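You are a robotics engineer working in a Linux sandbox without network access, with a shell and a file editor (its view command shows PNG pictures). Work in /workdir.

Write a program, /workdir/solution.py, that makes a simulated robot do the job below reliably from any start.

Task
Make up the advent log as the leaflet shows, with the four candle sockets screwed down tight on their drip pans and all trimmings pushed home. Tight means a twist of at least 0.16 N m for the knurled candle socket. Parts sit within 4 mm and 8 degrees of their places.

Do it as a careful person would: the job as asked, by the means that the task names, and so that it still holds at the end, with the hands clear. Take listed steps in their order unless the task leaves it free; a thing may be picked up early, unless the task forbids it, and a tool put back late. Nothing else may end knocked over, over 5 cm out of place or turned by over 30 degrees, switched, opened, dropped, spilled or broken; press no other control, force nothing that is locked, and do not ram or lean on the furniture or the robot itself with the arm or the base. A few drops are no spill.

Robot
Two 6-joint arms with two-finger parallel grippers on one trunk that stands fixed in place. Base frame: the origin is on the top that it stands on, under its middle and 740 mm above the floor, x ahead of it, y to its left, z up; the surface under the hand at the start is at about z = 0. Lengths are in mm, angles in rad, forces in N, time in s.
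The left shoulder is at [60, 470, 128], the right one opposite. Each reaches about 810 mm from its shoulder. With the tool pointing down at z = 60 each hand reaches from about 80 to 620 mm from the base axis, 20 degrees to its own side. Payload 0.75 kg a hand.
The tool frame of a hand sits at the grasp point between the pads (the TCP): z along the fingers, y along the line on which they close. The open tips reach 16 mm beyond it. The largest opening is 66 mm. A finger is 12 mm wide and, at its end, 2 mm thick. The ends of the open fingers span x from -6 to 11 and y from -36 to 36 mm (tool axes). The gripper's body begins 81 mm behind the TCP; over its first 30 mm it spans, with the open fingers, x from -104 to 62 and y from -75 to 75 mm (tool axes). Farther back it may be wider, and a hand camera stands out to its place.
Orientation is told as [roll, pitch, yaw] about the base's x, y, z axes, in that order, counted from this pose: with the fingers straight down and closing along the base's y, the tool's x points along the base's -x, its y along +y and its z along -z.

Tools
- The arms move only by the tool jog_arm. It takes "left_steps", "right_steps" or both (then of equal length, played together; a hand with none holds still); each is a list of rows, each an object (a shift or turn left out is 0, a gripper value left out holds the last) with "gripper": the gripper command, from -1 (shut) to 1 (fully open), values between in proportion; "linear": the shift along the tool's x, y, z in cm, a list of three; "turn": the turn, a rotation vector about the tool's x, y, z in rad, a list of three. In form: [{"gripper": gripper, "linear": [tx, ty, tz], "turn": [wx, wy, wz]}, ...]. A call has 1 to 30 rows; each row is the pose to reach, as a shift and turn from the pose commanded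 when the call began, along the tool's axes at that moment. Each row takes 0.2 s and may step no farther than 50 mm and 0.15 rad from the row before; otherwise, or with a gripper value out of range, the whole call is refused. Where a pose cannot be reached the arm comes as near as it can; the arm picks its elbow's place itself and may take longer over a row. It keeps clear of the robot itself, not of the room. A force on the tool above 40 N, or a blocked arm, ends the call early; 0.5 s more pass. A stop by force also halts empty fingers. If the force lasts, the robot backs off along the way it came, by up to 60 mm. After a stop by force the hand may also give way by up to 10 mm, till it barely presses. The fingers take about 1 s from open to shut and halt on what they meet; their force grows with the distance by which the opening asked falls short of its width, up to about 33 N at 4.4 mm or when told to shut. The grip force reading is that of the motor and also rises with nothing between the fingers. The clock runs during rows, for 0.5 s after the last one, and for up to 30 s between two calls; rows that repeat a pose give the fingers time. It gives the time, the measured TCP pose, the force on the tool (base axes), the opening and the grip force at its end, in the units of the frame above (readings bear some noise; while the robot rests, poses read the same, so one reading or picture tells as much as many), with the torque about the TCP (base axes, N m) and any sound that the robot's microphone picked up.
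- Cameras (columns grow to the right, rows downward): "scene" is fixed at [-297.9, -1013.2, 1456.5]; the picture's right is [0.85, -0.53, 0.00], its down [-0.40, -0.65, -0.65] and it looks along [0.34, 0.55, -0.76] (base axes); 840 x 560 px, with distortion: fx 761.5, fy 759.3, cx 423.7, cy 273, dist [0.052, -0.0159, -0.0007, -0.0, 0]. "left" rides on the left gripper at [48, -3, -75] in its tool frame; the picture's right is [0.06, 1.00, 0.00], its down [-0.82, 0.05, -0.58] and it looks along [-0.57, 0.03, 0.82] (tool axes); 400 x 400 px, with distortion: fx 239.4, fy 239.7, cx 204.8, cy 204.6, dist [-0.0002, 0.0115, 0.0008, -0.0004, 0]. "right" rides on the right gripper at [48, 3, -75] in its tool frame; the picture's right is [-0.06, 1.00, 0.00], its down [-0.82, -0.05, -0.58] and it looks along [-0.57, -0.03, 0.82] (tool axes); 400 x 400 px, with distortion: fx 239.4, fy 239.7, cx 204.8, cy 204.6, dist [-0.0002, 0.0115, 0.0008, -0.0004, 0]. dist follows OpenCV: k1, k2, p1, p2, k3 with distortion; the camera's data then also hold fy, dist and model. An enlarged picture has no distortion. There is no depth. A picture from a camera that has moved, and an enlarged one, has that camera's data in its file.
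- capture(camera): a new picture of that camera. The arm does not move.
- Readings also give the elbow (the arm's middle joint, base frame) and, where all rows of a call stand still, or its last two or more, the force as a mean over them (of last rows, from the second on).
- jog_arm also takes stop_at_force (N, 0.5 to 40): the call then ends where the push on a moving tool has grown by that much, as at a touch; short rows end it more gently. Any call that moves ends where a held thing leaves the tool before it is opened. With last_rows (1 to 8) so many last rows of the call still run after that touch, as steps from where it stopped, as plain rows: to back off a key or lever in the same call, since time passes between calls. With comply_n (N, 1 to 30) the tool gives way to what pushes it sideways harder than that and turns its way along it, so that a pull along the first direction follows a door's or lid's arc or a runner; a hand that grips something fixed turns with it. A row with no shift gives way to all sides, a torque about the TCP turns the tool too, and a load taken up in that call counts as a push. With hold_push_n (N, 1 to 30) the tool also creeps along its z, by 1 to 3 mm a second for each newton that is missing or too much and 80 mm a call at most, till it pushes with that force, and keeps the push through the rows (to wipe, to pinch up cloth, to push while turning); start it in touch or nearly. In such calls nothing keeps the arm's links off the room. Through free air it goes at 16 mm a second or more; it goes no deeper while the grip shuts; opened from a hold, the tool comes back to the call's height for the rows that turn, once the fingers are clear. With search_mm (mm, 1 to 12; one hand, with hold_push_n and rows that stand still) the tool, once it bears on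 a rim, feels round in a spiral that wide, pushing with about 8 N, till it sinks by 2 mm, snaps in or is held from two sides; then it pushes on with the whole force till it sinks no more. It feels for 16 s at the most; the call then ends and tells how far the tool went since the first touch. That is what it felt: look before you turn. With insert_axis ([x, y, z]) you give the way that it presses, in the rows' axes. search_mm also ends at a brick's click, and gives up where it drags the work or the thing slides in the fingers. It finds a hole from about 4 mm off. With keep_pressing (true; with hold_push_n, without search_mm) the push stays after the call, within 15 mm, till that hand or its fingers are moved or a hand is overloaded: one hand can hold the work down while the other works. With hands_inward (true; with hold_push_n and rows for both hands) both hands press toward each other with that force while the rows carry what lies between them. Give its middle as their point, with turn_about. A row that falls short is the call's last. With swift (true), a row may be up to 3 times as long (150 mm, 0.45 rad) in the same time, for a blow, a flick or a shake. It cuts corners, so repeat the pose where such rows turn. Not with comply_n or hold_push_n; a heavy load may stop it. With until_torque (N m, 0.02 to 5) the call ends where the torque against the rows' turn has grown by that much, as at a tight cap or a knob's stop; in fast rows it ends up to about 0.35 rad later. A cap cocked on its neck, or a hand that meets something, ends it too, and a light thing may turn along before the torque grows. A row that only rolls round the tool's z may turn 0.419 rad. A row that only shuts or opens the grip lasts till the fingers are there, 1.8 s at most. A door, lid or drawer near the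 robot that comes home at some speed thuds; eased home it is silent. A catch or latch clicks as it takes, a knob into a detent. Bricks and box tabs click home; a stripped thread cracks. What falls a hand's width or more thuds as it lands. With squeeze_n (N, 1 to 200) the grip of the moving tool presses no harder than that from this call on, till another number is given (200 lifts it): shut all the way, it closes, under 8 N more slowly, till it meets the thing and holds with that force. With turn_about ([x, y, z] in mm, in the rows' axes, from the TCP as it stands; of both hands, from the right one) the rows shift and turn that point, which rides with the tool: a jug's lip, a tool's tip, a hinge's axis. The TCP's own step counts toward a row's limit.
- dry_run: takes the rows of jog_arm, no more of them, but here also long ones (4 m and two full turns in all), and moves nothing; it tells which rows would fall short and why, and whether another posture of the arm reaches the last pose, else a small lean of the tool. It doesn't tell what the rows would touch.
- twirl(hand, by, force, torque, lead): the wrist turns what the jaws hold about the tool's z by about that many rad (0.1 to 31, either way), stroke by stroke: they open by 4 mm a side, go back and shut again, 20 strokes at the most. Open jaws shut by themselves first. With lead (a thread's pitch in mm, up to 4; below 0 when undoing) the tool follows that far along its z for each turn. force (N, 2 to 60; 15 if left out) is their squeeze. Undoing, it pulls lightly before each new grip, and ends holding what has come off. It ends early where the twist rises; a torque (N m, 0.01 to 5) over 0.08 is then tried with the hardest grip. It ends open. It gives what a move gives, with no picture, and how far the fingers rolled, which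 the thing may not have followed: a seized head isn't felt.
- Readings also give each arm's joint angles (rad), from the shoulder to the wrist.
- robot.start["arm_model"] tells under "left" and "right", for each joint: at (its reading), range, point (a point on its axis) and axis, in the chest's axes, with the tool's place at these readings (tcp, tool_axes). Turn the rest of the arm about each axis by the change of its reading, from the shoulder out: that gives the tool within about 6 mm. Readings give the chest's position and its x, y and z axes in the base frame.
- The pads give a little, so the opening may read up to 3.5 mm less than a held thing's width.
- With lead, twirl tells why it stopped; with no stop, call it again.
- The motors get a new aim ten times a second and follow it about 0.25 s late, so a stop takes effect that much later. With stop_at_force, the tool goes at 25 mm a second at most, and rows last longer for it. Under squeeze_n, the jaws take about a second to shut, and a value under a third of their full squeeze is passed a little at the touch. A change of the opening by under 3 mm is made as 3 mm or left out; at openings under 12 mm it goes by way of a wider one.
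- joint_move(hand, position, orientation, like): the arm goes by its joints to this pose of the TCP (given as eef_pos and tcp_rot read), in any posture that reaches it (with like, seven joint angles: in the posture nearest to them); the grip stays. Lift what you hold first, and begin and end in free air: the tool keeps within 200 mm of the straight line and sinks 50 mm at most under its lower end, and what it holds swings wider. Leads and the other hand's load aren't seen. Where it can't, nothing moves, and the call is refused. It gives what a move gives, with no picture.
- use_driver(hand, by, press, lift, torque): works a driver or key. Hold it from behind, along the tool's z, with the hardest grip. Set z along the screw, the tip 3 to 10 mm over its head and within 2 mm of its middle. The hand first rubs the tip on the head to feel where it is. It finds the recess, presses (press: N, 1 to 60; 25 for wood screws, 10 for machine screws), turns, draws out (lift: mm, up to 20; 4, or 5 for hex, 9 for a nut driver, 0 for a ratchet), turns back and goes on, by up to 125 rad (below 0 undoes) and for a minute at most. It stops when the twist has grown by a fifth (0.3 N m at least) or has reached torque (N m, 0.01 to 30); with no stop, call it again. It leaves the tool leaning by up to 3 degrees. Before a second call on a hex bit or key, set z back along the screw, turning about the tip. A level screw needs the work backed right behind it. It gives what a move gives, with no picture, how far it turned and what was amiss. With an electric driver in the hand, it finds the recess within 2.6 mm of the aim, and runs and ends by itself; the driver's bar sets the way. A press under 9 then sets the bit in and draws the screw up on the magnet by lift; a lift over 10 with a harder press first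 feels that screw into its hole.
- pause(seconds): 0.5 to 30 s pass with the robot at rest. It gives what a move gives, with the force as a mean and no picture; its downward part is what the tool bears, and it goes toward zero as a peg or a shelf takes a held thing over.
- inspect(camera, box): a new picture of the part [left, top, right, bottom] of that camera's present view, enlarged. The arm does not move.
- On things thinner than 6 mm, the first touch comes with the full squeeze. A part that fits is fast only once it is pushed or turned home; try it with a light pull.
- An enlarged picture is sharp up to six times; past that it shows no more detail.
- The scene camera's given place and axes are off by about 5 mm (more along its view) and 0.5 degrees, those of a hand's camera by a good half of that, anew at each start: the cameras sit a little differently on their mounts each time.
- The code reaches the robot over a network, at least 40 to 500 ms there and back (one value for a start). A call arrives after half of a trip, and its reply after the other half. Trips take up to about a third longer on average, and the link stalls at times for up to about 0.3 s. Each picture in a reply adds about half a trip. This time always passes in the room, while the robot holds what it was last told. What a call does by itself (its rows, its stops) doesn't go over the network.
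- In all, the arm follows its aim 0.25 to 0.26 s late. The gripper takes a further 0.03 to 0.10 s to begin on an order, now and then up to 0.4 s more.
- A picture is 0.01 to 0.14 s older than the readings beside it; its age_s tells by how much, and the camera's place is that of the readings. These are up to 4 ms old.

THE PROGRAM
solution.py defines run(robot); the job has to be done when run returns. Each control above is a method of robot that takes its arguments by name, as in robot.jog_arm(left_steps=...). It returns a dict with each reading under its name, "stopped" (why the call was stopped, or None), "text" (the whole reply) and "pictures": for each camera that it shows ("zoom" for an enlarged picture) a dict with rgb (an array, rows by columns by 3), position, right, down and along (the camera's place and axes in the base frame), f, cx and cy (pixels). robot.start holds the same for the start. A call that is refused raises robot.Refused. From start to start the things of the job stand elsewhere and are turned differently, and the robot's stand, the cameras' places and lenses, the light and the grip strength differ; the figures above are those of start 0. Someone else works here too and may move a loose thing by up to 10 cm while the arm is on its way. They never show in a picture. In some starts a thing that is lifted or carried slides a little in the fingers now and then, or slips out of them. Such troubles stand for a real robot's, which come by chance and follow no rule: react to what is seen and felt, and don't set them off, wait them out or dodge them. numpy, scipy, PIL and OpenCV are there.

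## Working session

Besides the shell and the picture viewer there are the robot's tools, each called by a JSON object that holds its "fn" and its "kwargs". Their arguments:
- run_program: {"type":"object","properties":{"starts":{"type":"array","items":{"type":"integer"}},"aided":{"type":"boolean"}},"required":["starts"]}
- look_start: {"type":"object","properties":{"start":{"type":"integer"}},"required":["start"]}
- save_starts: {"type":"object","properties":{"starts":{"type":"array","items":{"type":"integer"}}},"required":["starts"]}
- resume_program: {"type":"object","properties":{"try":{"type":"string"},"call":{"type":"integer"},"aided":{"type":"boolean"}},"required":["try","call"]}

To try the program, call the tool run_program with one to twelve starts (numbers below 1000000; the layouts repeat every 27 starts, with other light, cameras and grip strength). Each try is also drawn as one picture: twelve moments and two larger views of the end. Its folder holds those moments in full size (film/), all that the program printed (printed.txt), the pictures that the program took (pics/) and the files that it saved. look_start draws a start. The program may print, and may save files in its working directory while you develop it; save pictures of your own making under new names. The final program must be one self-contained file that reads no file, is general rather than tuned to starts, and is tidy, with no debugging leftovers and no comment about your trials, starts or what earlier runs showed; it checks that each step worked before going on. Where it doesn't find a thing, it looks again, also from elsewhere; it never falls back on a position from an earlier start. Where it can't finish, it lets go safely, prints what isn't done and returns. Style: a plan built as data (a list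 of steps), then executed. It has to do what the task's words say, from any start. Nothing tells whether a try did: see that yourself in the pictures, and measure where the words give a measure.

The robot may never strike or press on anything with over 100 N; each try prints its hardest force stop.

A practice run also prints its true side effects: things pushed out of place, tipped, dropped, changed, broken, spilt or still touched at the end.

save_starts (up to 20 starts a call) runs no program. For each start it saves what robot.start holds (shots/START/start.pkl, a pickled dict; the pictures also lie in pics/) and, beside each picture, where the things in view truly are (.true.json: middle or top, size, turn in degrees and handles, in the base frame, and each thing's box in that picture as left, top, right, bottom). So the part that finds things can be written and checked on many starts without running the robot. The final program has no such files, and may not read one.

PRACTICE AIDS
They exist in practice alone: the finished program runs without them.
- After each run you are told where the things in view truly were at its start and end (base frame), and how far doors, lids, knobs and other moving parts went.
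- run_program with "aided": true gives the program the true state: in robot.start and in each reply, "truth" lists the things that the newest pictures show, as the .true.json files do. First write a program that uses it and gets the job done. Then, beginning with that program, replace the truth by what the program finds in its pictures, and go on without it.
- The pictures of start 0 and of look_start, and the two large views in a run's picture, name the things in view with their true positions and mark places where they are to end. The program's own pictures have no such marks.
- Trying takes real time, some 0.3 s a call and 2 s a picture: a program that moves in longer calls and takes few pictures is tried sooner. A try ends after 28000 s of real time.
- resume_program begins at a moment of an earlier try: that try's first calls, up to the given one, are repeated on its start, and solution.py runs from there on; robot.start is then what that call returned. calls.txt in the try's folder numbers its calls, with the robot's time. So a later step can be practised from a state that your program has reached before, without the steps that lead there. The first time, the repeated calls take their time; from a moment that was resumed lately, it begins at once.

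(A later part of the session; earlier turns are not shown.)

```bash
cd /workdir; cat src/i_eyes.py src/g_world.py src/e1_parts.py
```

```text
# ------------------------------------------------------- looking and moving

STOCK = {PAN: 4, SOCKET: 4, CANDLE: 4, TREE: 2, STAR: 1, CONE: 2, BAUBLE: 2, FLOWER: 1}
LEAST_QUALITY = {PAN: 0.25, SOCKET: 0.25, CANDLE: 0.22, TREE: 0.17, STAR: 0.25, CONE: 0.13, BAUBLE: 0.25, FLOWER: 0.17}

# For the left arm, with y counted from the log's middle: eye, point on the log, the picture's top, its rise.
CALIBRATION_VIEWS = (
    ((375, 90, 390), (375, 0), (0, -1), 0.0), ((330, 170, 330), (375, 60), (0.5, -1), 0.0),
    ((300, 100, 340), (375, 40), (1, 0), 0.35), ((260, 40, 300), (375, 30), (-1, 0), 0.35),
    ((400, 230, 300), (375, 40), (0, 1), 0.0), ((370, 150, 260), (375, 100), (-1, -0.6), 0.3),
    ((200, 130, 220), (375, 80), (-1, 0.4), 0.3), ((420, 300, 240), (375, 100), (-0.3, 1), 0.1),
    ((230, 120, 190), (375, 100), (1, 0), 0.3))
SURVEY_POINTS = ((170, 50), (140, 250), (220, 430), (450, 460), (630, 420), (660, 230), (570, 270), (460, 290),
                 (470, 70), (310, 190), (300, 370))


def misses_in(view, points, pixels):
    """How far pixels lie from where the points should show, in mm across the line of sight."""
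    depths = apply(inverse(view.pose), points.reshape(-1, 3))[:, 2].reshape(points.shape[:-1] + (1,))
    return (pixels - view.project(points)) * depths / view.f


def holes_in(view, holes, solids):
    """Which of the holes a picture shows, and at which pixels."""
    eye = view.pose[:3, 3]
    dots = dark_dots(view, norm(view.on_level(np.full(2, len(view.rgb) / 2), LOG_HEIGHT) - eye))
    if len(dots):
        dots = dots[~hidden(view.on_level(dots, LOG_HEIGHT + 2), eye, solids)]
    misses = misses_in(view, holes[:, None], dots)
    hole, dot = np.nonzero(norm(misses) < 25)
    if len(hole):
        misses = misses[hole, dot]
        agreeing = norm(misses[:, None] - misses) < 4
        good = agreeing[np.argmax(agreeing.sum(1) - norm(misses) / 15)]
        hole, dot = hole[good], dot[good]
    return holes[hole], dots[dot]


def socket_in(view, socket, solids):
    """The middle of a socket's mouth, and the pixel at which a picture shows it."""
    scenes = [(view, in_the_way(view, socket.middle, solids))]
    tries = [fit(Part(SOCKET, shifted(socket.pose, shift)), scenes, (7, 5, 3, 2, 1.5, 1.2),
                 (8, 8, 1, 1e-3, 1e-3, 1e-3), 1.0, 0.05, view.pose[:3, :3])
             for shift in np.r_[[np.zeros(3)], 9 * dome([0], 4)]]
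    seen = max(tries, key=lambda part: part.score)
    say('   socket q %.2f' % seen.quality, seen.foot - socket.foot); REC[0].note([view], seen) #dev
    mouths = np.array([apply(part.pose, Z * SOCKET.height) for part in (socket, seen)])
    count = int(seen.quality > 0.15)
    return mouths[:count], view.project(mouths[1:])[:count]


class Looker:
    """Moves the arms through free air, and keeps the world up to date with what their cameras see."""

    def __init__(self, robot):
        self.robot = robot #dev
        self.arms = left, right = [Arm(robot, name) for name in SIDES]
        left.partner, right.partner = right, left
        self.calibration = Calibration(self.arms)
        self.world = World(self.calibration.log)
        self.survey_views = []

    def obstacles(self, arm, *without):
        return self.world.solids(arm.held, *without) + arm_solids(arm.partner)

    def move(self, arm, q):
        for point in route(arm, q, self.obstacles(arm), load_of(arm)):
            if effort(point, arm.true_angles()) > 0.05:
                arm.swing(point)

    def park(self, arm):
        self.move(arm, arm.chain.solve(frame(DOWN, (250, 470 * arm.side, 300))))

    def come_to(self, arm, tool, like):
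        """Go to a pose among the things by way of a roomy one above it."""
        q = arm.chain.solve(shifted(tool, np.outer((15, 30, 50, 70, 100), Z)), like)
        q = q[arm.chain.within_limits(q, 0.04)]
        if not len(q):
            raise Trouble(f"the {arm.name} arm cannot reach there")
        self.move(arm, q[np.argmax(room_for(arm, q, self.obstacles(arm), load=load_of(arm), limit=24.0))])
        arm.glide(tool)

    def nearest_arm(self, point):
        return min(self.arms, key=lambda arm: norm(arm.chain.shoulder - point))

    def clear_views(self, arm, target, elevations, distance, marks=None, without=()):
        """The best clear posture for each place from which the camera sees the target: angles, lines, costs."""
        q, eyes = viewpoints(arm, target, dome(elevations), distance * np.array([0.85, 1.0, 1.25, 1.55]),
                             self.obstacles(arm, *without), marks)
        cost = 1.5 * np.abs(np.log(norm(eyes - target) / distance)) + 0.12 * effort(q, arm.true_angles())
        order = np.argsort(cost)[:900]
        order = order[room_for(arm, q[order], self.obstacles(arm), limit=23.0) >= 22]
        cost[order] += 0.02 * (60 - room_for(arm, q[order], arm_solids(arm.partner), limit=60.0))
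        order = order[np.argsort(cost[order])]
        if not len(order):
            raise Trouble(f"the {arm.name} arm finds no place to look from")
        lines = unit(eyes[order] - target)
        first = np.unique(lines.round(2) + 0.0, axis=0, return_index=True)[1]
        return q[order[first]], lines[first], cost[order[first]]

    def look_down(self, arm, target, wish=Z):
        q, lines, cost = self.clear_views(arm, target, (88, 75, 62, 50, 38), 320)
        self.move(arm, q[np.argmin(cost + 3 * angle_between(lines, wish))])
        return arm.look()

    def look_twice(self, arm, target, elevations, radius, marks=None, without=(), distance=190):
        """Two enlarged pictures of a place from well apart; the first elevation is the best."""
        q, lines, cost = self.clear_views(arm, target, elevations, distance, marks, without)
        cost = cost + 1.2 * np.abs(np.arcsin(lines[:, 2]) - rad(elevations[0]))
        apart = norm(np.cross(lines[:, None], lines))
        pairs = 1.02 * cost[:, None] + cost + 1 / (apart + 0.02) + 0.1 * effort(q[:, None], q)
        for i in np.unravel_index(np.argmin(pairs), pairs.shape):
            self.move(arm, q[i])
            view = arm.look(target, radius)
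            view.partner = arm.partner.pose
            yield view

    def register(self, views, marks, near):
        """Follow the log by the marks that pictures show, then shift each picture to agree with it at `near`.

        `marks` holds points of the log and their pixels for each picture. Gives the log's change of pose.
        """
        def change_of(values):
            return flat(*(near[:2] + values[:2]), values[2]) @ flat(*-near[:2], 0)

        def misses(values):
            return [misses_in(view, apply(change_of(values), points), pixels) for view, (points, pixels) in zip(views, marks)]

        values = least_squares(lambda values: np.r_[np.concatenate(misses(values)).ravel(), values / (10, 10, 0.01)],
                               np.zeros(3), loss="soft_l1").x
        if norm(values * (1, 1, 150)) < 2:
            values = np.zeros(3)
        say('   reg', values[:2], '%.2f' % np.degrees(values[2]), [m.round(1).tolist() for m in misses(values)]) #dev
        for view, (points, _), miss in zip(views, marks, misses(values)):
            if len(points):
                view.pose = shifted(view.pose, -view.pose[:3, :2] @ np.average(miss, 0, 1 / (900 + norm(points - near) ** 2)))
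        self.world.move_log(change_of(values))
        return change_of(values)

    def calibrate(self):
        """Learn each arm's errors, and where the log lies, from pictures of the log's holes."""
        for arm in self.arms:
            self.park(arm)
        for arm in self.arms:
            self.robot.tag = 'cal' #dev
            mirror, views, used = np.array([1, arm.side, 1]), [], 0
            for eye, point, top, rise in CALIBRATION_VIEWS:
                middle = Y * self.calibration.log[1, 3]
                camera = camera_pose(eye * mirror + middle, (*point, LOG_HEIGHT) * mirror + middle, (*top, 0) * mirror, rise)
                q = arm.chain.solve(shifted(camera, np.outer((0, 25, 50), Y * arm.side)) @ inverse(arm.mount))
                q = q[arm.chain.within_limits(q, 0.03)]
                if len(q):
                    self.move(arm, q[0])
                    views.append(arm.look())
                    used += self.calibration.add(views[-1]) > 0
                    self.world.log = self.calibration.log
            self.park(arm)
            say(arm.name, 'cal', used, np.degrees(arm.zero), arm.mount[:3, 3] - arm.told_mount[:3, 3]) #dev
            if used < 5:
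                raise Trouble(f"the {arm.name} camera did not find the log")
            arm.grey = grey_of(views)
            self.survey_views += views

    def scan(self, lean=0.0):
        """Pictures of the whole table, from above or leaning so much toward the robot."""
        views = []
        for arm in self.arms:
            for x, y in SURVEY_POINTS:
                try:
                    views.append(self.look_down(arm, np.array([x, arm.side * y + self.world.log[1, 3], 10]), Z - lean * X))
                except Trouble:
                    continue
            self.park(arm)
        return views

    def survey(self):
        """Find the boards, the leaflet and all the parts."""
        self.robot.tag = 'survey' #dev
        views = self.scan()
        for view in views:
            self.calibration.add(view)
        views += self.survey_views
        for view in views:
            view.place()
            materials(view, view.pose[2, 3])
        for arm in self.arms:
            arm.grey = grey_of([view for view in views if view.arm is arm])
        world, y = self.world, self.calibration.log[1, 3]
        world.log = self.calibration.log
        world.fixtures = {kind: find_fixture(kind, x, y + side, views)
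                          for kind, x, side in ((LEFT_BOARD, 364, 345), (RIGHT_BOARD, 364, -323), (LEAFLET, 528, 0))}
        say('log', world.log[:3, 3], np.degrees(world.log[1, 0]), [(f.foot, round(f.quality, 2)) for f in world.fixtures.values()]) #dev
        self.take_stock(views, (400, y), (350, 540))

    def take_stock(self, views, centre, reach):
        """Add to the world whichever missing parts these pictures show."""
        world = self.world
        wanted = {kind: count - sum(part.kind is kind for part in world.parts) for kind, count in STOCK.items()}
        for part in find_parts(wanted, views, world.fixed(), world.parts, centre, reach):
            world.parts.append(part)
            world.settle(part)
            say(' found', brief(part)) #dev

    def search(self, kind, near=None):
        """Look for a missing part: about where it was last seen, then all over the table."""
        self.robot.tag = 'search' #dev
        before = sum(part.kind is kind for part in self.world.parts)
        if near is not None:
            arm = self.nearest_arm(near)
            self.park(arm.partner)
            views = [self.look_down(arm, near * (1, 1, 0) + 70 * side, Z + 0.35 * side) for side in dome([0], 4)]
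            self.take_stock(views, near[:2], (180, 180))
        for lean in (0.0, 0.6):
            if sum(part.kind is kind for part in self.world.parts) == before:
                for arm in self.arms:
                    self.park(arm)
                self.take_stock(self.scan(lean), (400, self.world.log[1, 3]), (350, 540))

    def sight(self, part, arm=None):
        """Look closely at a part and note how it lies; gives the pictures, or None if it is not there."""
        self.robot.tag = 'sight ' + part.kind.name #dev
        if arm is None:
            arm = self.nearest_arm(part.middle)
            self.park(arm.partner)
        views = list(self.look_twice(arm, part.middle, (48, 35, 62, 75, 88), 75, without=[part]))
        solids = self.world.solids(part)
        scenes = [(view, in_the_way(view, part.middle, solids + arm_solids(arm.partner))) for view in views]
        seen = max(refine(part, scenes, (8, 6, 4, 3, 2, 1.5)), recognise(part.kind, part.middle, scenes, solids),
                   key=lambda part: credit(part, solids))
        say(' sight', brief(part), '->', brief(seen)); self.robot.note(views, seen) #dev
        if seen.quality < LEAST_QUALITY[part.kind]:
            return None
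        part.pose, part.quality = seen.pose, seen.quality
        self.world.settle(part)
        return scenes


# ------------------------------------------------------------ the work table

STUDS = np.array([[6.7, y, 0] for y in (-150, -50, 50, 150)], float)
STUD_HEIGHT = 12.0
BOARD_PEGS = np.array([[x, y, 18] for x in (-102, -34, 34, 102) for y in (-62, 0)], float)
TRIMMINGS = (TREE, STAR, CONE, BAUBLE, FLOWER)
LOG = block((-76, -201, -LOG_HEIGHT), (76, 201, 0))
POST = Solid(rings([(0, 3), (STUD_HEIGHT, 3)], 6))
HOME = {PAN: (0.0, STUD_HEIGHT), SOCKET: (2.0, STUD_HEIGHT - 2.0), CANDLE: (16.0, 21.0),
        **{kind: (-18.0, 18.0) for kind in TRIMMINGS}}


@dataclass(eq=False)
class Site:
    """A place for a part: `point` is where its foot ends, `entry` how far above that it meets the mouth."""
    point: np.ndarray
    entry: float = 0.0
    tilt: float = 0.0
    final: bool = False
    yaw: float = 0.0
    cost: float = 0.0

    @property
    def mouth(self):
        return self.point + Z * self.entry


class World:
    """What is known of the things on the table."""

    def __init__(self, log):
        self.log, self.parts = log, []
        self.fixtures = {}

    def fixed(self):
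        y = self.log[1, 3]
        solids = FIXTURES + [LOG.at(self.log), block((205, y - 750, 0), (525, y - 424, 32)),
                             block((235, y - 720, 0), (490, y - 445, 80)), block((285, y + 460, 0), (490, y + 700, 55))]
        if not self.fixtures:
            return solids + [block((180, y + 220, 0), (540, y + 460, 110)), block((180, y - 440, 0), (540, y - 200, 105)),
                             Solid([(x, y + side, z) for side in (-250, 250)
                                    for x, z in ((490, 0), (745, 0), (610, 275), (745, 275))])]
        return solids + [part.solids[0] for part in self.fixtures.values()]

    def solids(self, *without):
        posts = [*apply(self.log, STUDS)]
        if self.fixtures:
            posts += [*apply(self.fixtures[LEFT_BOARD].pose, BOARD_PEGS)]
        return (self.fixed() + [POST.at(frame(position=point)) for point in posts]
                + [solid for part in self.parts if part not in without for solid in part.solids])

    def holes(self, *without):
        """The mouths of the log's empty holes."""
        feet = np.array([part.foot for part in self.parts if part not in without] + [np.zeros(3)])
        holes = apply(self.log, LOG_HOLES)
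        return holes[norm(holes[:, None] - Z * 15 - feet).min(1) > 12]

    def move_log(self, change):
        """The log has been shifted, and with it all that stands on it."""
        for part in self.parts:
            if LOG.at(self.log).distance(part.foot) < 25 and part.middle[2] > LOG_HEIGHT:
                part.pose = change @ part.pose
        self.log = change @ self.log

    def home(self, kind, x, y):
        height, entry = HOME[kind]
        return Site(apply(self.log, (x, y, height)), entry, final=True,
                    yaw=math.atan2(self.log[1, 1], self.log[0, 1]))

    def stands(self, part, goal):
        """Free places where a part can be put down to be taken anew."""
        kind, y = part.kind, self.log[1, 3]
        table = [np.array([x, y + dy, 0.0]) for x in (160, 200, 240) for dy in range(-160, 161, 40)]
        ledge = [apply(self.log, (-54, dy, 0)) for dy in (-125, -75, -25, 25, 75, 125)]
        sites = []
        if kind in TRIMMINGS:
            sites += [Site(mouth - Z * 11, 11.0) for mouth in self.holes(part)]
        elif kind is PAN:
            sites += [Site(point) for point in table]
        else:
            sites += [Site(point, cost=0.8 * (kind is CANDLE)) for point in ledge + table]
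        if kind is CANDLE:
            sites += [Site(other.foot + Z * 19, 16.0) for other in self.parts if other.kind is SOCKET and other.home]
        if kind is not PAN and part.tilt > 0.3:
            sites += [Site(point, tilt=rad(kind.rests[kind is not SOCKET]), cost=0.3) for point in table]
        bodies = [solid for other in self.parts if other is not part for solid in other.solids]
        free = []
        for site in sites:
            reach = max(kind.middle[2], 30) + 15 if site.tilt else norm(kind.corners[:, :2]).max() + 5
            column = site.mouth + np.outer([12, 30, 50], Z) + Z * 6 * (site.entry > 0)
            here = norm((part.foot - site.point)[:2]) < 8 or (site.tilt and norm((part.middle - site.point)[:2]) < 30)
            if not here and clearance(column[None], reach, bodies)[0] > -6 * (kind is CANDLE and site.entry > 0):
                free.append(site)
        return free

    def settle(self, part):
        """Set a lying part right on what bears it, and note how much higher it was seen."""
        part.bias = 0.0
        if part.tilt > 0.3 or part.kind in (PAN, SOCKET):
            corners = apply(part.pose, part.kind.corners)
            heights = np.arange(-8, 8.1, 0.5)
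            gaps = clearance(corners + heights[:, None, None] * Z, 0.0, self.fixed())
            if gaps.min() < 0 < gaps.max():
                part.bias = -heights[np.argmax(gaps > 0)]
                part.pose = shifted(part.pose, -Z * part.bias)


# -------------------------------------------------------------------- parts

BRASS, RED, GREEN, SCALES, WOOD, PLANK, PAPER, CREASE = range(8)
NEAR, FAR, ROUND = 1, -1, 0


class Kind:
    """A sort of thing, as convex pieces stacked along its z from the foot: (material, profile or corners).

    `middle` is the height and `size` the radius of its coloured body, `rests` the tilts at which it
    may lie (degrees), `grips` the (height, width) at which it may be held, the best first. A dish is
    told by its `circles` instead of its outline: (height, radius, the half that shows, material).
    """

    def __init__(self, name, pieces, middle=0.0, size=0.0, rests=(), grips=(), seen=None, circles=()):
        self.name, self.middle, self.size, self.rests, self.grips = name, Z * middle, size, rests, grips
        self.materials = [material for material, _ in pieces]
        self.colour = self.materials[-1]
        fine, coarse = ([rings(shape, count) if len(shape[0]) == 2 else np.array(shape, float) for shape in shapes]
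                        for shapes, count in (([seen] if seen else [s for _, s in pieces], 40),
                                              ([s for _, s in pieces], 12)))
        self.pieces, self.solids = fine, [Solid(corners) for corners in coarse]
        self.circles = circles
        self.corners = np.concatenate(coarse)
        self.height = self.corners[:, 2].max()
        self.balls = np.c_[self.corners, np.zeros(len(self.corners))]


def star_point(k, centre=68.0, long=24.0, short=10.3, half=5.0):
    angles = 2 * np.pi * (k + np.array([-0.5, 0, 0.5, 0])) / 5
    return [(r * np.sin(a), y, centre + r * np.cos(a)) for a, r in zip(angles, (short, long, short, 0))
            for y in (-half, half)]


def slab(name, length, width, thickness):
    corners = list(itertools.product((-length / 2, length / 2), (-width / 2, width / 2), (thickness, 0)))
    return Kind(name, [(PLANK, corners)], thickness, seen=corners[::2])


STEM = [(WOOD, [(0, 1.7), (3, 3), (18, 3)]), (WOOD, [(18, 7.4), (27, 7.4)])]
STEM_GRIPS = [(22.0, 14.8), (10.0, 6.0)]
BALL = [(43 - 14.8 * np.cos(a), 14.8 * np.sin(a)) for a in np.linspace(0.2, 3.0, 11)]
PAN = Kind("drip pan", [(BRASS, [(0, 8), (4, 27), (11, 27)])], 6, 27, (0, 30), [(7.5, 54.0)],
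           circles=[(11, 26.7, FAR, BRASS), (11, 26.4, NEAR, CREASE), (4.2, 27, NEAR, CREASE), (3.8, 25, FAR, CREASE),
                    (1.5, 3.35, ROUND, CREASE)])
SOCKET = Kind("socket", [(BRASS, [(0, 8.1), (10.5, 8.1)]), (BRASS, [(10.5, 8.3), (14.3, 13), (23, 13.7), (35, 13.1)])],
              21, 14, (90, 0, 180), [(23.0, 27.4), (4.0, 16.2)])
CANDLE = Kind("candle", [(RED, [(0, 10.5), (85.5, 10.5), (96, 1.5)])], 55, 11, (0, 90), [(50.0, 21.0)])
TREE = Kind("tree", STEM + [(GREEN, [(37.5, 15.5), (40, 16), (95, 1.7)])], 54, 13, (0, 104, 40),
            [(41.0, 32.0)] + STEM_GRIPS)
STAR = Kind("star", STEM + [(WOOD, [(27, 3), (58, 3)])] + [(BRASS, star_point(k)) for k in range(5)], 68, 14,
            (0, 92, 40), [(70.0, 10.0), (38.0, 6.0)] + STEM_GRIPS)
CONE = Kind("pine cone", STEM + [(SCALES, [(27.5, 12), (33.5, 16.8), (43, 17.6), (57, 13.7), (67, 5.3)])], 46, 17,
            (0, 90, 40, 118), [(42.0, 35.0)] + STEM_GRIPS)
BAUBLE = Kind("bauble", STEM + [(RED, BALL)], 43, 14, (0, 73, 40), [(43.0, 29.6)] + STEM_GRIPS)
FLOWER = Kind("poinsettia", STEM + [(RED, [(35, 6), (41, 23.6), (48, 13)])], 42, 22, (0, 58, 150),
              [(41.0, 50.0)] + STEM_GRIPS)
LEFT_BOARD, RIGHT_BOARD = slab("left board", 275, 192, 18), slab("right board", 275, 168, 18)
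LEAFLET = Kind("leaflet", [(PAPER, [(x, y, z) for x, z in ((0, 0), (122, 260), (200, 0)) for y in (-210, 210)])],
               seen=[(x, y, z) for x, z in ((0, 0), (122, 260)) for y in (-210, 210)])


@dataclass(eq=False)
class Part:
    kind: Kind
    pose: np.ndarray
    score: float = 0.0
    quality: float = 0.0
    bias: float = 0.0
    home: object = None

    @property
    def middle(self):
        return apply(self.pose, self.kind.middle)

    @property
    def foot(self):
        return self.pose[:3, 3]

    @property
    def axis(self):
        return self.pose[:3, 2]

    @property
    def tilt(self):
        return angle_between(self.axis, Z)

    @property
    def solids(self):
        return [solid.at(self.pose) for solid in self.kind.solids]
```

```bash
cd /workdir; cat src/h_grasp.py src/f_motion.py src/b_solids.py
```

```text
# ----------------------------------------------------------------- grasping

FINGER_MIDDLE = 3.0
SPINS = frame(turn(np.outer(np.arange(32) * np.pi / 16, Z)))
BACK_OFF = 60.0


@dataclass
class Grasps:
    """Ways to hold one kind of part: tool poses in its axes, with their widths, pitches and costs."""
    tools: np.ndarray
    widths: np.ndarray
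    pitches: np.ndarray
    costs: np.ndarray
    best: np.ndarray


@functools.cache
def grasps_of(kind):
    rows = []
    for rank, (height, width) in enumerate(kind.grips):
        across = turn(Z * np.pi / 2 * (kind is STAR and rank > 0))
        for pitch, (depth, cost) in itertools.product(rad(np.arange(-112.5, 113, 7.5)), ((3, 0), (7.5, 0.1), (11, 0.25))):
            middle = 0.0 if kind is SOCKET and abs(pitch) < 0.01 else FINGER_MIDDLE
            tool = frame(across @ turn(Y * pitch) @ DOWN, Z * height) @ frame(position=(-middle, 0, -depth))
            shut, wide = hand_balls(width + 3), hand_balls(width + 6)
            way = tool @ frame(position=np.outer((-10, -20, -35), Z))
            if min(clearance(apply(tool, shut[:, :3])[None], shut[:, 3], kind.solids)[0],
                   clearance(apply(way, wide[:, :3]), wide[:, 3], kind.solids).min()) > 0:
                rows.append((tool, width, pitch, cost + 0.35 * abs(pitch) + (0.0, 0.6, 1.0, 1.2)[rank], rank == 0))
    return Grasps(*map(np.array, zip(*rows)))


def resting_poses(part):
    """A part's pose, and those that look the same."""
    if part.kind is STAR:
        return part.pose @ SPINS[::16]
    level = unit(np.cross(Z, part.axis)) if part.tilt > 0.02 else unit(np.cross(part.axis, X))
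    return frame(np.stack([np.cross(level, part.axis), level, part.axis], 1), part.foot) @ SPINS


def site_poses(kind, site):
    if site.tilt:
        poses = frame(turn(Y * site.tilt)) @ frame(turn(Z * np.pi / 2 * (kind is STAR))) @ SPINS[::16]
        poses = shifted(poses, -apply(poses[0], kind.middle) * (1, 1, 0) + Z * (1 - apply(poses[0], kind.corners)[:, 2].min()))
        return shifted((SPINS[::2, None] @ poses).reshape(-1, 4, 4), site.point)
    return frame(turn(Z * site.yaw), site.point) @ SPINS[::16 if site.final and kind is STAR else 1]


def awkwardness(q):
    """The cost of a posture: stretched, near a singular wrist or near the limits."""
    return (1.5 * ramp(q[:, 2], 1.0, 0.4) ** 2 + 0.6 * ramp(np.abs(q[:, 4]), 0.7, 0.25) + 0.15 * np.abs(q[:, 3])
            + 0.02 * np.abs(q[:, 5]))


@dataclass
class Stance:
    """An arm at a part: the cost, the joint angles, the part's pose and how wide the fingers open."""
    cost: float
    q: np.ndarray
    pose: np.ndarray
    opening: float


def stances(arm, kind, poses, allowed, solids):
    """For each allowed grasp that the arm can take on one of the poses, the best stance."""
    grasps = grasps_of(kind)
    k, j = (index.ravel() for index in np.meshgrid(np.arange(len(poses)), np.flatnonzero(allowed)))
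    tools = poses[k] @ grasps.tools[j]
    steep = np.flatnonzero((tools[:, 2, 2] < 0.02) & (np.abs(tools[:, 2, 1]) < 0.65))
    index, q = solve_all(arm, tools[steep], 0.12)
    index = steep[index]
    back = frame(position=-Z * BACK_OFF)
    for way in (tools @ back, shifted(tools, Z * 70)):
        far = arm.chain.solve(way[index], q)
        good = arm.chain.within_limits(far, 0.08) & (far[:, 2] > 0.35) & (np.abs(far - q).max(1) < 0.9)
        index, q = index[good], q[good]
    tools, k, j = tools[index], k[index], j[index]
    solids = [solid for solid in solids if solid.distance(poses[0, :3, 3]) < 260]
    cost = awkwardness(q) + 0.25 * (1 + tools[:, 2, 2]) + 0.8 * np.abs(tools[:, 2, 1])

    def room(chosen, gaps, moved):
        points = apply(moved, hand_balls(0)[:, :3])
        points += moved[:, None, :3, 1] * FINGER_SIDES[:, None] * gaps[:, None, None] / 2
        return clearance(points, hand_balls(0)[:, 3], solids, 10.0) if chosen.any() else np.zeros(0)

    best = {}
    for margin, penalty in ((7.0, 0.0), (4.5, 0.25), (2.5, 0.7)):
        gaps = np.minimum(grasps.widths[j] + 2 * margin, OPEN)
        known = np.array([best[i].cost if i in best else np.inf for i in range(len(grasps.costs))])
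        alive, least = cost + penalty < known[j], np.full(len(j), 10.0)
        for moved, spare in ((tools, -7), (shifted(tools, Z * 7), 0), (shifted(tools, Z * 35), 0),
                             (tools @ frame(position=-Z * 25), 0), (tools @ back, 4)):
            gap = room(alive, gaps[alive], moved[alive])
            least[alive] = np.minimum(least[alive], np.where(gap > 0.3, 10, gap - 1) if spare < 0 else gap - spare)
            alive &= least > -1.5
        total = cost + penalty + 0.7 * (1 - least / 10) ** 2 + 0.8 * ramp(least, 3, -1.5) * 2
        for i in np.flatnonzero(alive):
            if j[i] not in best or total[i] < best[j[i]].cost:
                best[j[i]] = Stance(total[i], q[i], poses[k[i]], gaps[i])
    return best


@dataclass
class Hop:
    """One pick and place."""
    cost: float
    arm: Arm
    grasp: int
    pick: Stance
    place: Stance
    site: Site


STEEPEST = {PAN: 0.3, SOCKET: 0.01, CANDLE: 0.8}


def plan_hop(arms, world, part, goal, shunned=()):
    """The next hop on a part's best way to its goal, or None."""
    kind, solids, grasps = part.kind, world.solids(part), grasps_of(part.kind)
    everything = np.ones(len(grasps.costs), bool)
    final = grasps.best & (np.abs(grasps.pitches) < STEEPEST.get(kind, 0.55))
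    starts = {arm: stances(arm, kind, resting_poses(part), everything, solids) for arm in arms}
    ends = {arm: stances(arm, kind, site_poses(kind, goal), final, solids) for arm in arms}

    def among(table):
        return np.isin(np.arange(len(everything)), list(table))

    def join(picks, places, site):
        hops = [Hop(grasps.costs[j] + picks[arm][j].cost + places[arm][j].cost + site.cost
                    + sum(1.0 for other, used in shunned if other is arm and abs(used - j) < 4),
                    arm, j, picks[arm][j], places[arm][j], site)
                for arm in arms for j in picks[arm] if j in places[arm]]
        return min(hops, key=lambda hop: hop.cost, default=None)

    def lower(site):
        return 1.0 + site.cost + norm((site.point - goal.point)[:2]) / 500 + 2.0 * (site.tilt > 0)

    best = join(starts, ends, goal)
    least = best.cost if best else np.inf
    floor = min((grasps.costs[j] + stance.cost for arm in arms for j, stance in starts[arm].items()), default=np.inf)
    for site in sorted(world.stands(part, goal), key=lower):
        if lower(site) + floor + 0.6 >= least:
            break
        poses = site_poses(kind, site)
        first = join(starts, {arm: stances(arm, kind, poses, among(starts[arm]), solids) for arm in arms}, site)
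        if first is None:
            continue
        second = None if site.tilt else join(
            {arm: stances(arm, kind, poses, among(ends[arm]), solids) for arm in arms}, ends, goal)
        total = lower(site) - site.cost + first.cost + (second.cost if second else 2.5)
        if total < least:
            best, least = first, total
    return best


# ------------------------------------------------------------------- moving

TABLE = block((-400, -900, -100), (1100, 900, 0))
FIXTURES = [TABLE, Solid(rings([(0, 56), (700, 56)], 8)), block((745, -900, 0), (1100, 900, 900))] + [
    Solid(rings(profile, 8) + (60, 470 * side, 0)) for side in SIDES.values()
    for profile in ([(0, 112), (22, 112)], [(0, 75), (150, 75)])]


def arm_solids(arm):
    """The forearm, hand and fingers of an arm as it stands."""
    tool, places, axes = arm.chain.forward(arm.true_angles())
    forearm = FOREARM.at(frame(turn_onto(Z, axes[3]), places[2]))
    return [forearm] + [solid.at(tool) for solid in BODY] + finger_solids(tool, arm.gap)


def room_for(arm, q, solids, gap=None, load=None, limit=30.0):
    """The clearance of the arm, its hand and the balls of a load, at each set of joint angles."""
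    tool, places, _ = arm.chain.forward(np.atleast_2d(q))
    balls = hand_balls(arm.gap if gap is None else gap)
    if load is not None:
        balls = np.concatenate([balls, load])
    t = np.linspace(0, 1, 8)[:, None]
    points = np.concatenate([apply(tool, balls[:, :3]), places[:, 2:3] * (1 - t) + places[:, 4:5] * t], 1)
    return clearance(points, np.r_[balls[:, 3], np.full(8, 34.0)], solids, limit)


def solve_all(arm, tools, spare=0.1):
    """Joint angles for each tool pose, in both wrist postures: (index of the pose, angles)."""
    both = [arm.chain.solve(tools, np.full(6, roll)) for roll in (0, np.pi)]
    q, index = np.concatenate(both), np.tile(np.arange(len(tools)), 2)
    good = arm.chain.within_limits(q, spare) & (q[:, 2] > 0.4) & (np.abs(q[:, 4]) > 0.25) & (np.abs(q[:, 3]) < 2.0)
    return index[good], q[good]


def effort(a, b):
    return np.abs(a - b) @ (1.0, 1.0, 0.7, 0.6, 0.4, 0.25)


def clear_swing(arm, a, b, solids, load, least):
    """Whether the joints can go straight from a to b."""
    q = np.linspace(a, b, 3 + int(25 * effort(a, b)))
    return all(room_for(arm, some, solids, load=load, limit=21.0).min() >= least
               for some in (q[1::3], np.delete(q, np.s_[1::3], 0)))


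def stages(arm, a, b):
    """A swing, split into stages on which the tool neither strays nor sags much."""
    points = arm.chain.tool(np.linspace(a, b, 15))[:, :3, 3]
    stray = norm(points - np.linspace(points[0], points[-1], 15)).max()
    if stray < 150 and points[:, 2].min() > points[[0, -1], 2].min() - 35:
        return [b]
    return stages(arm, a, (a + b) / 2) + stages(arm, (a + b) / 2, b)


def refuges(arm, q):
    """Postures near q through which an arm may get out of a tight spot."""
    tool = arm.chain.tool(q)
    inward = unit((arm.chain.shoulder - tool[:3, 3]) * (1, 1, 0))
    across = np.cross(Z, inward)
    ways = unit([Z, Z + inward, inward, inward + across, inward - across, across + 0.3 * Z, 0.3 * Z - across,
                 -tool[:3, 2], -(tool @ arm.mount)[:3, 2]])
    moved = arm.chain.solve(shifted(tool, np.r_[50 * ways, 130 * ways]), q)
    return np.r_[moved, [q - rad([0, 25, 0, 0, 0, 0]), [q[0], -0.5, 1.7, *q[3:]], [q[0], -0.5, 1.7, 0, 1.6, q[5]]]]


def route(arm, goal, solids, load=None):
    """Joint-space way points to the goal that keep clear of everything."""
    start = arm.true_angles()
    nodes = np.r_[refuges(arm, start), refuges(arm, goal)]
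    nodes = np.r_[[start, goal], nodes[arm.chain.within_limits(nodes, 0.06)]]
    room = room_for(arm, nodes, solids, load=load)
    for wish in (20.0, 10.0):
        least = min(wish, room[:2].min() - 2.0)
        costs = (0.3 + effort(nodes[:, None], nodes)) * np.outer(room >= least, room >= least)
        checked = set()
        while True:
            lengths, before = dijkstra(costs, indices=1, return_predecessors=True)
            if np.isinf(lengths[0]):
                break
            way = [0]
            while way[-1] != 1:
                way.append(before[way[-1]])
            for a, b in set(zip(way, way[1:])) - checked:
                if not clear_swing(arm, nodes[a], nodes[b], solids, load, least):
                    costs[a, b] = costs[b, a] = 0
                    break
                checked.add((a, b))
            else:
                return [stage for a, b in zip(way, way[1:]) for stage in stages(arm, nodes[a], nodes[b])]
    raise Trouble(f"no clear way for the {arm.name} arm")


def viewpoints(arm, target, directions, distances, solids, marks=None):
    """Clear joint angles from which the hand's camera sees the target: (angles, unit vectors to the camera)."""
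    eyes = (target + np.asarray(directions)[:, None] * np.asarray(distances, float)[:, None]).reshape(-1, 3)
    for mark in [target] if marks is None else marks:
        if len(eyes):
            eyes = eyes[~hidden(mark, eyes, [solid for solid in solids if solid.distance(mark) > 0])]
    rolls = turn(np.outer(np.arange(8) * np.pi / 4, Z))
    along = unit(target - eyes)
    cameras = camera_pose(eyes, target, np.cross(along, np.cross(along, [0.02, 0.01, 1.0])))
    cameras = (cameras[:, None] @ frame(rolls @ turn(X * -0.22))).reshape(-1, 4, 4)
    index, q = solve_all(arm, cameras @ inverse(arm.mount))
    return q, cameras[index, :3, 3]


def first_clear(arm, q, cost, solids, least, **options):
    """The index of the cheapest joint angles that leave enough room, or None."""
    order = np.argsort(cost)
    for begin in range(0, len(order), 60):
        batch = order[begin:begin + 60]
        good = room_for(arm, q[batch], solids, limit=least + 1.0, **options) >= least
        if good.any():
            return batch[good.argmax()]
    return None


def dome(elevations, count=16):
    """Unit vectors all round, at these elevations (degrees)."""
    azimuth, elevation = np.meshgrid(np.arange(count) * 2 * np.pi / count, rad(elevations))
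    return np.stack([np.cos(azimuth) * np.cos(elevation), np.sin(azimuth) * np.cos(elevation),
                     np.sin(elevation)], -1).reshape(-1, 3)


def load_of(arm):
    """The corners of what an arm holds, as balls in its tool's axes."""
    return None if arm.held is None else np.pad(apply(arm.grip, arm.held.kind.corners), ((0, 0), (0, 1)))


# ------------------------------------------------------------------ solids

class Solid:
    """A convex body: its corners, and the planes that bound it."""

    def __init__(self, corners, planes=None):
        self.corners = np.asarray(corners, float)
        self.planes = np.unique(ConvexHull(self.corners).equations.round(4), axis=0) if planes is None else planes
        self.low, self.high = self.corners.min(0), self.corners.max(0)

    def at(self, pose):
        return Solid(apply(pose, self.corners), self.planes @ inverse(pose))

    def distance(self, points):
        return (points @ self.planes[:, :3].T + self.planes[:, 3]).max(-1)

    def hides(self, points, eyes, margin=0.0):
        """Which lines from the points to the eyes pass through the body."""
        start = points @ self.planes[:, :3].T + self.planes[:, 3] - margin
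        rate = (eyes - points) @ self.planes[:, :3].T
        with np.errstate(divide="ignore", invalid="ignore"):
            crossing = -start / rate
        enter = np.where(rate < 0, crossing, 0).max(-1)
        return np.maximum(enter, 0) < np.minimum(np.where(rate >= 0, crossing, 1).min(-1), 1)


def block(low, high):
    return Solid(list(itertools.product(*zip(low, high))))


def rings(profile, count):
    """Points of a body of revolution, from (height, radius) pairs."""
    angles = np.linspace(0, 2 * np.pi, count, endpoint=False)
    return np.concatenate([np.stack([r * np.cos(angles), r * np.sin(angles), np.full(count, float(z))], 1)
                           for z, r in profile])


def fill(low, high, radius):
    """Balls (x, y, z, radius) that fill a box."""
    axes = [np.linspace(a + radius, b - radius, max(2, math.ceil((b - a) / radius / 1.6))) if b - a > 2.01 * radius
            else [(a + b) / 2] for a, b in zip(low, high)]
    return np.array([[*centre, 1.1 * radius] for centre in itertools.product(*axes)])


FINGER_SECTIONS = np.array([[16, -3, 9, 0, 2.5], [-40, -28, 26, 4, 23], [-53, -33, 28, 5, 25], [-78, -25, 20, 5, 25]])
BODY_BOXES = (((-32, -75, -100), (14, 75, -76), 12), ((-40, -22, -225), (22, 22, -98), 22),
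              ((-115, -32, -135), (-50, 32, -90), 16), ((14, -10, -95), (62, 10, -73), 10))


def finger_balls():
    balls, z = [], 16.0
    while z > -70:
        left, right, inner, outer = (np.interp(-z, -FINGER_SECTIONS[:, 0], column) for column in FINGER_SECTIONS.T[1:])
        radius = max((outer - inner) / 2, 1.6)
        balls.append(fill((left, inner, z - 2 * radius), (right, inner + 2 * radius, z), radius))
        z -= 1.5 * radius
    return np.concatenate(balls)


FINGER_BALLS = finger_balls()
BODY_BALLS = np.concatenate([fill(*box) for box in BODY_BOXES])
FINGERS = [Solid([(x, side * y, z) for z, *sizes in FINGER_SECTIONS for x in sizes[:2] for y in sizes[2:]])
           for side in (1, -1)]
BODY = [block(low, high) for low, high, _ in BODY_BOXES]
FOREARM = Solid(rings([(-40, 36), (340, 36)], 8))
FINGER_SIDES = np.repeat([1, -1, 0], [len(FINGER_BALLS), len(FINGER_BALLS), len(BODY_BALLS)])


def hand_balls(gap):
    finger = FINGER_BALLS + (0, gap / 2, 0, 0)
    return np.concatenate([finger, finger * (1, -1, 1, 1), BODY_BALLS])


def finger_solids(tool, gap):
    return [finger.at(tool @ frame(position=Y * side * gap / 2)) for finger, side in zip(FINGERS, (1, -1))]


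def clearance(points, radii, solids, limit=30.0):
    """The least gap between each set of balls and the solids, up to a limit."""
    gaps = np.full(points.shape[:-2], limit).reshape(-1)
    radii = np.broadcast_to(radii, points.shape[:-1]).ravel()
    count, points = points.shape[-2], points.reshape(-1, 3)
    bottoms = points[:, 2] - radii - limit
    for solid in solids:
        near = np.flatnonzero(bottoms < solid.high[2])
        for k in (1, 0):
            middle, half = (solid.high[k] + solid.low[k]) / 2, (solid.high[k] - solid.low[k]) / 2
            near = near[np.abs(points[near, k] - middle) < half + radii[near] + limit]
        if len(near):
            np.minimum.at(gaps, near // count, solid.distance(points[near]) - radii[near])
    return gaps


def hidden(points, eyes, solids, margin=0.0):
    points, eyes = np.broadcast_arrays(points, eyes)
    low, high = np.minimum(points, eyes).min(0), np.maximum(points, eyes).max(0)
    result = np.zeros(len(points), bool)
    for solid in solids:
        if np.all(solid.low - margin < high) and np.all(solid.high + margin > low):
            result |= solid.hides(points, eyes, margin)
    return result


def camera_pose(eye, target, top, raised=0.0):
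    """A camera at `eye` that shows `target` so many rad above the picture's middle."""
    along = unit(np.subtract(target, eye))
    down = -unit(top - along * np.sum(along * top, -1)[..., None])
    return frame(np.stack([np.cross(down, along), down, along], -1) @ turn(X * -raised), eye)
```

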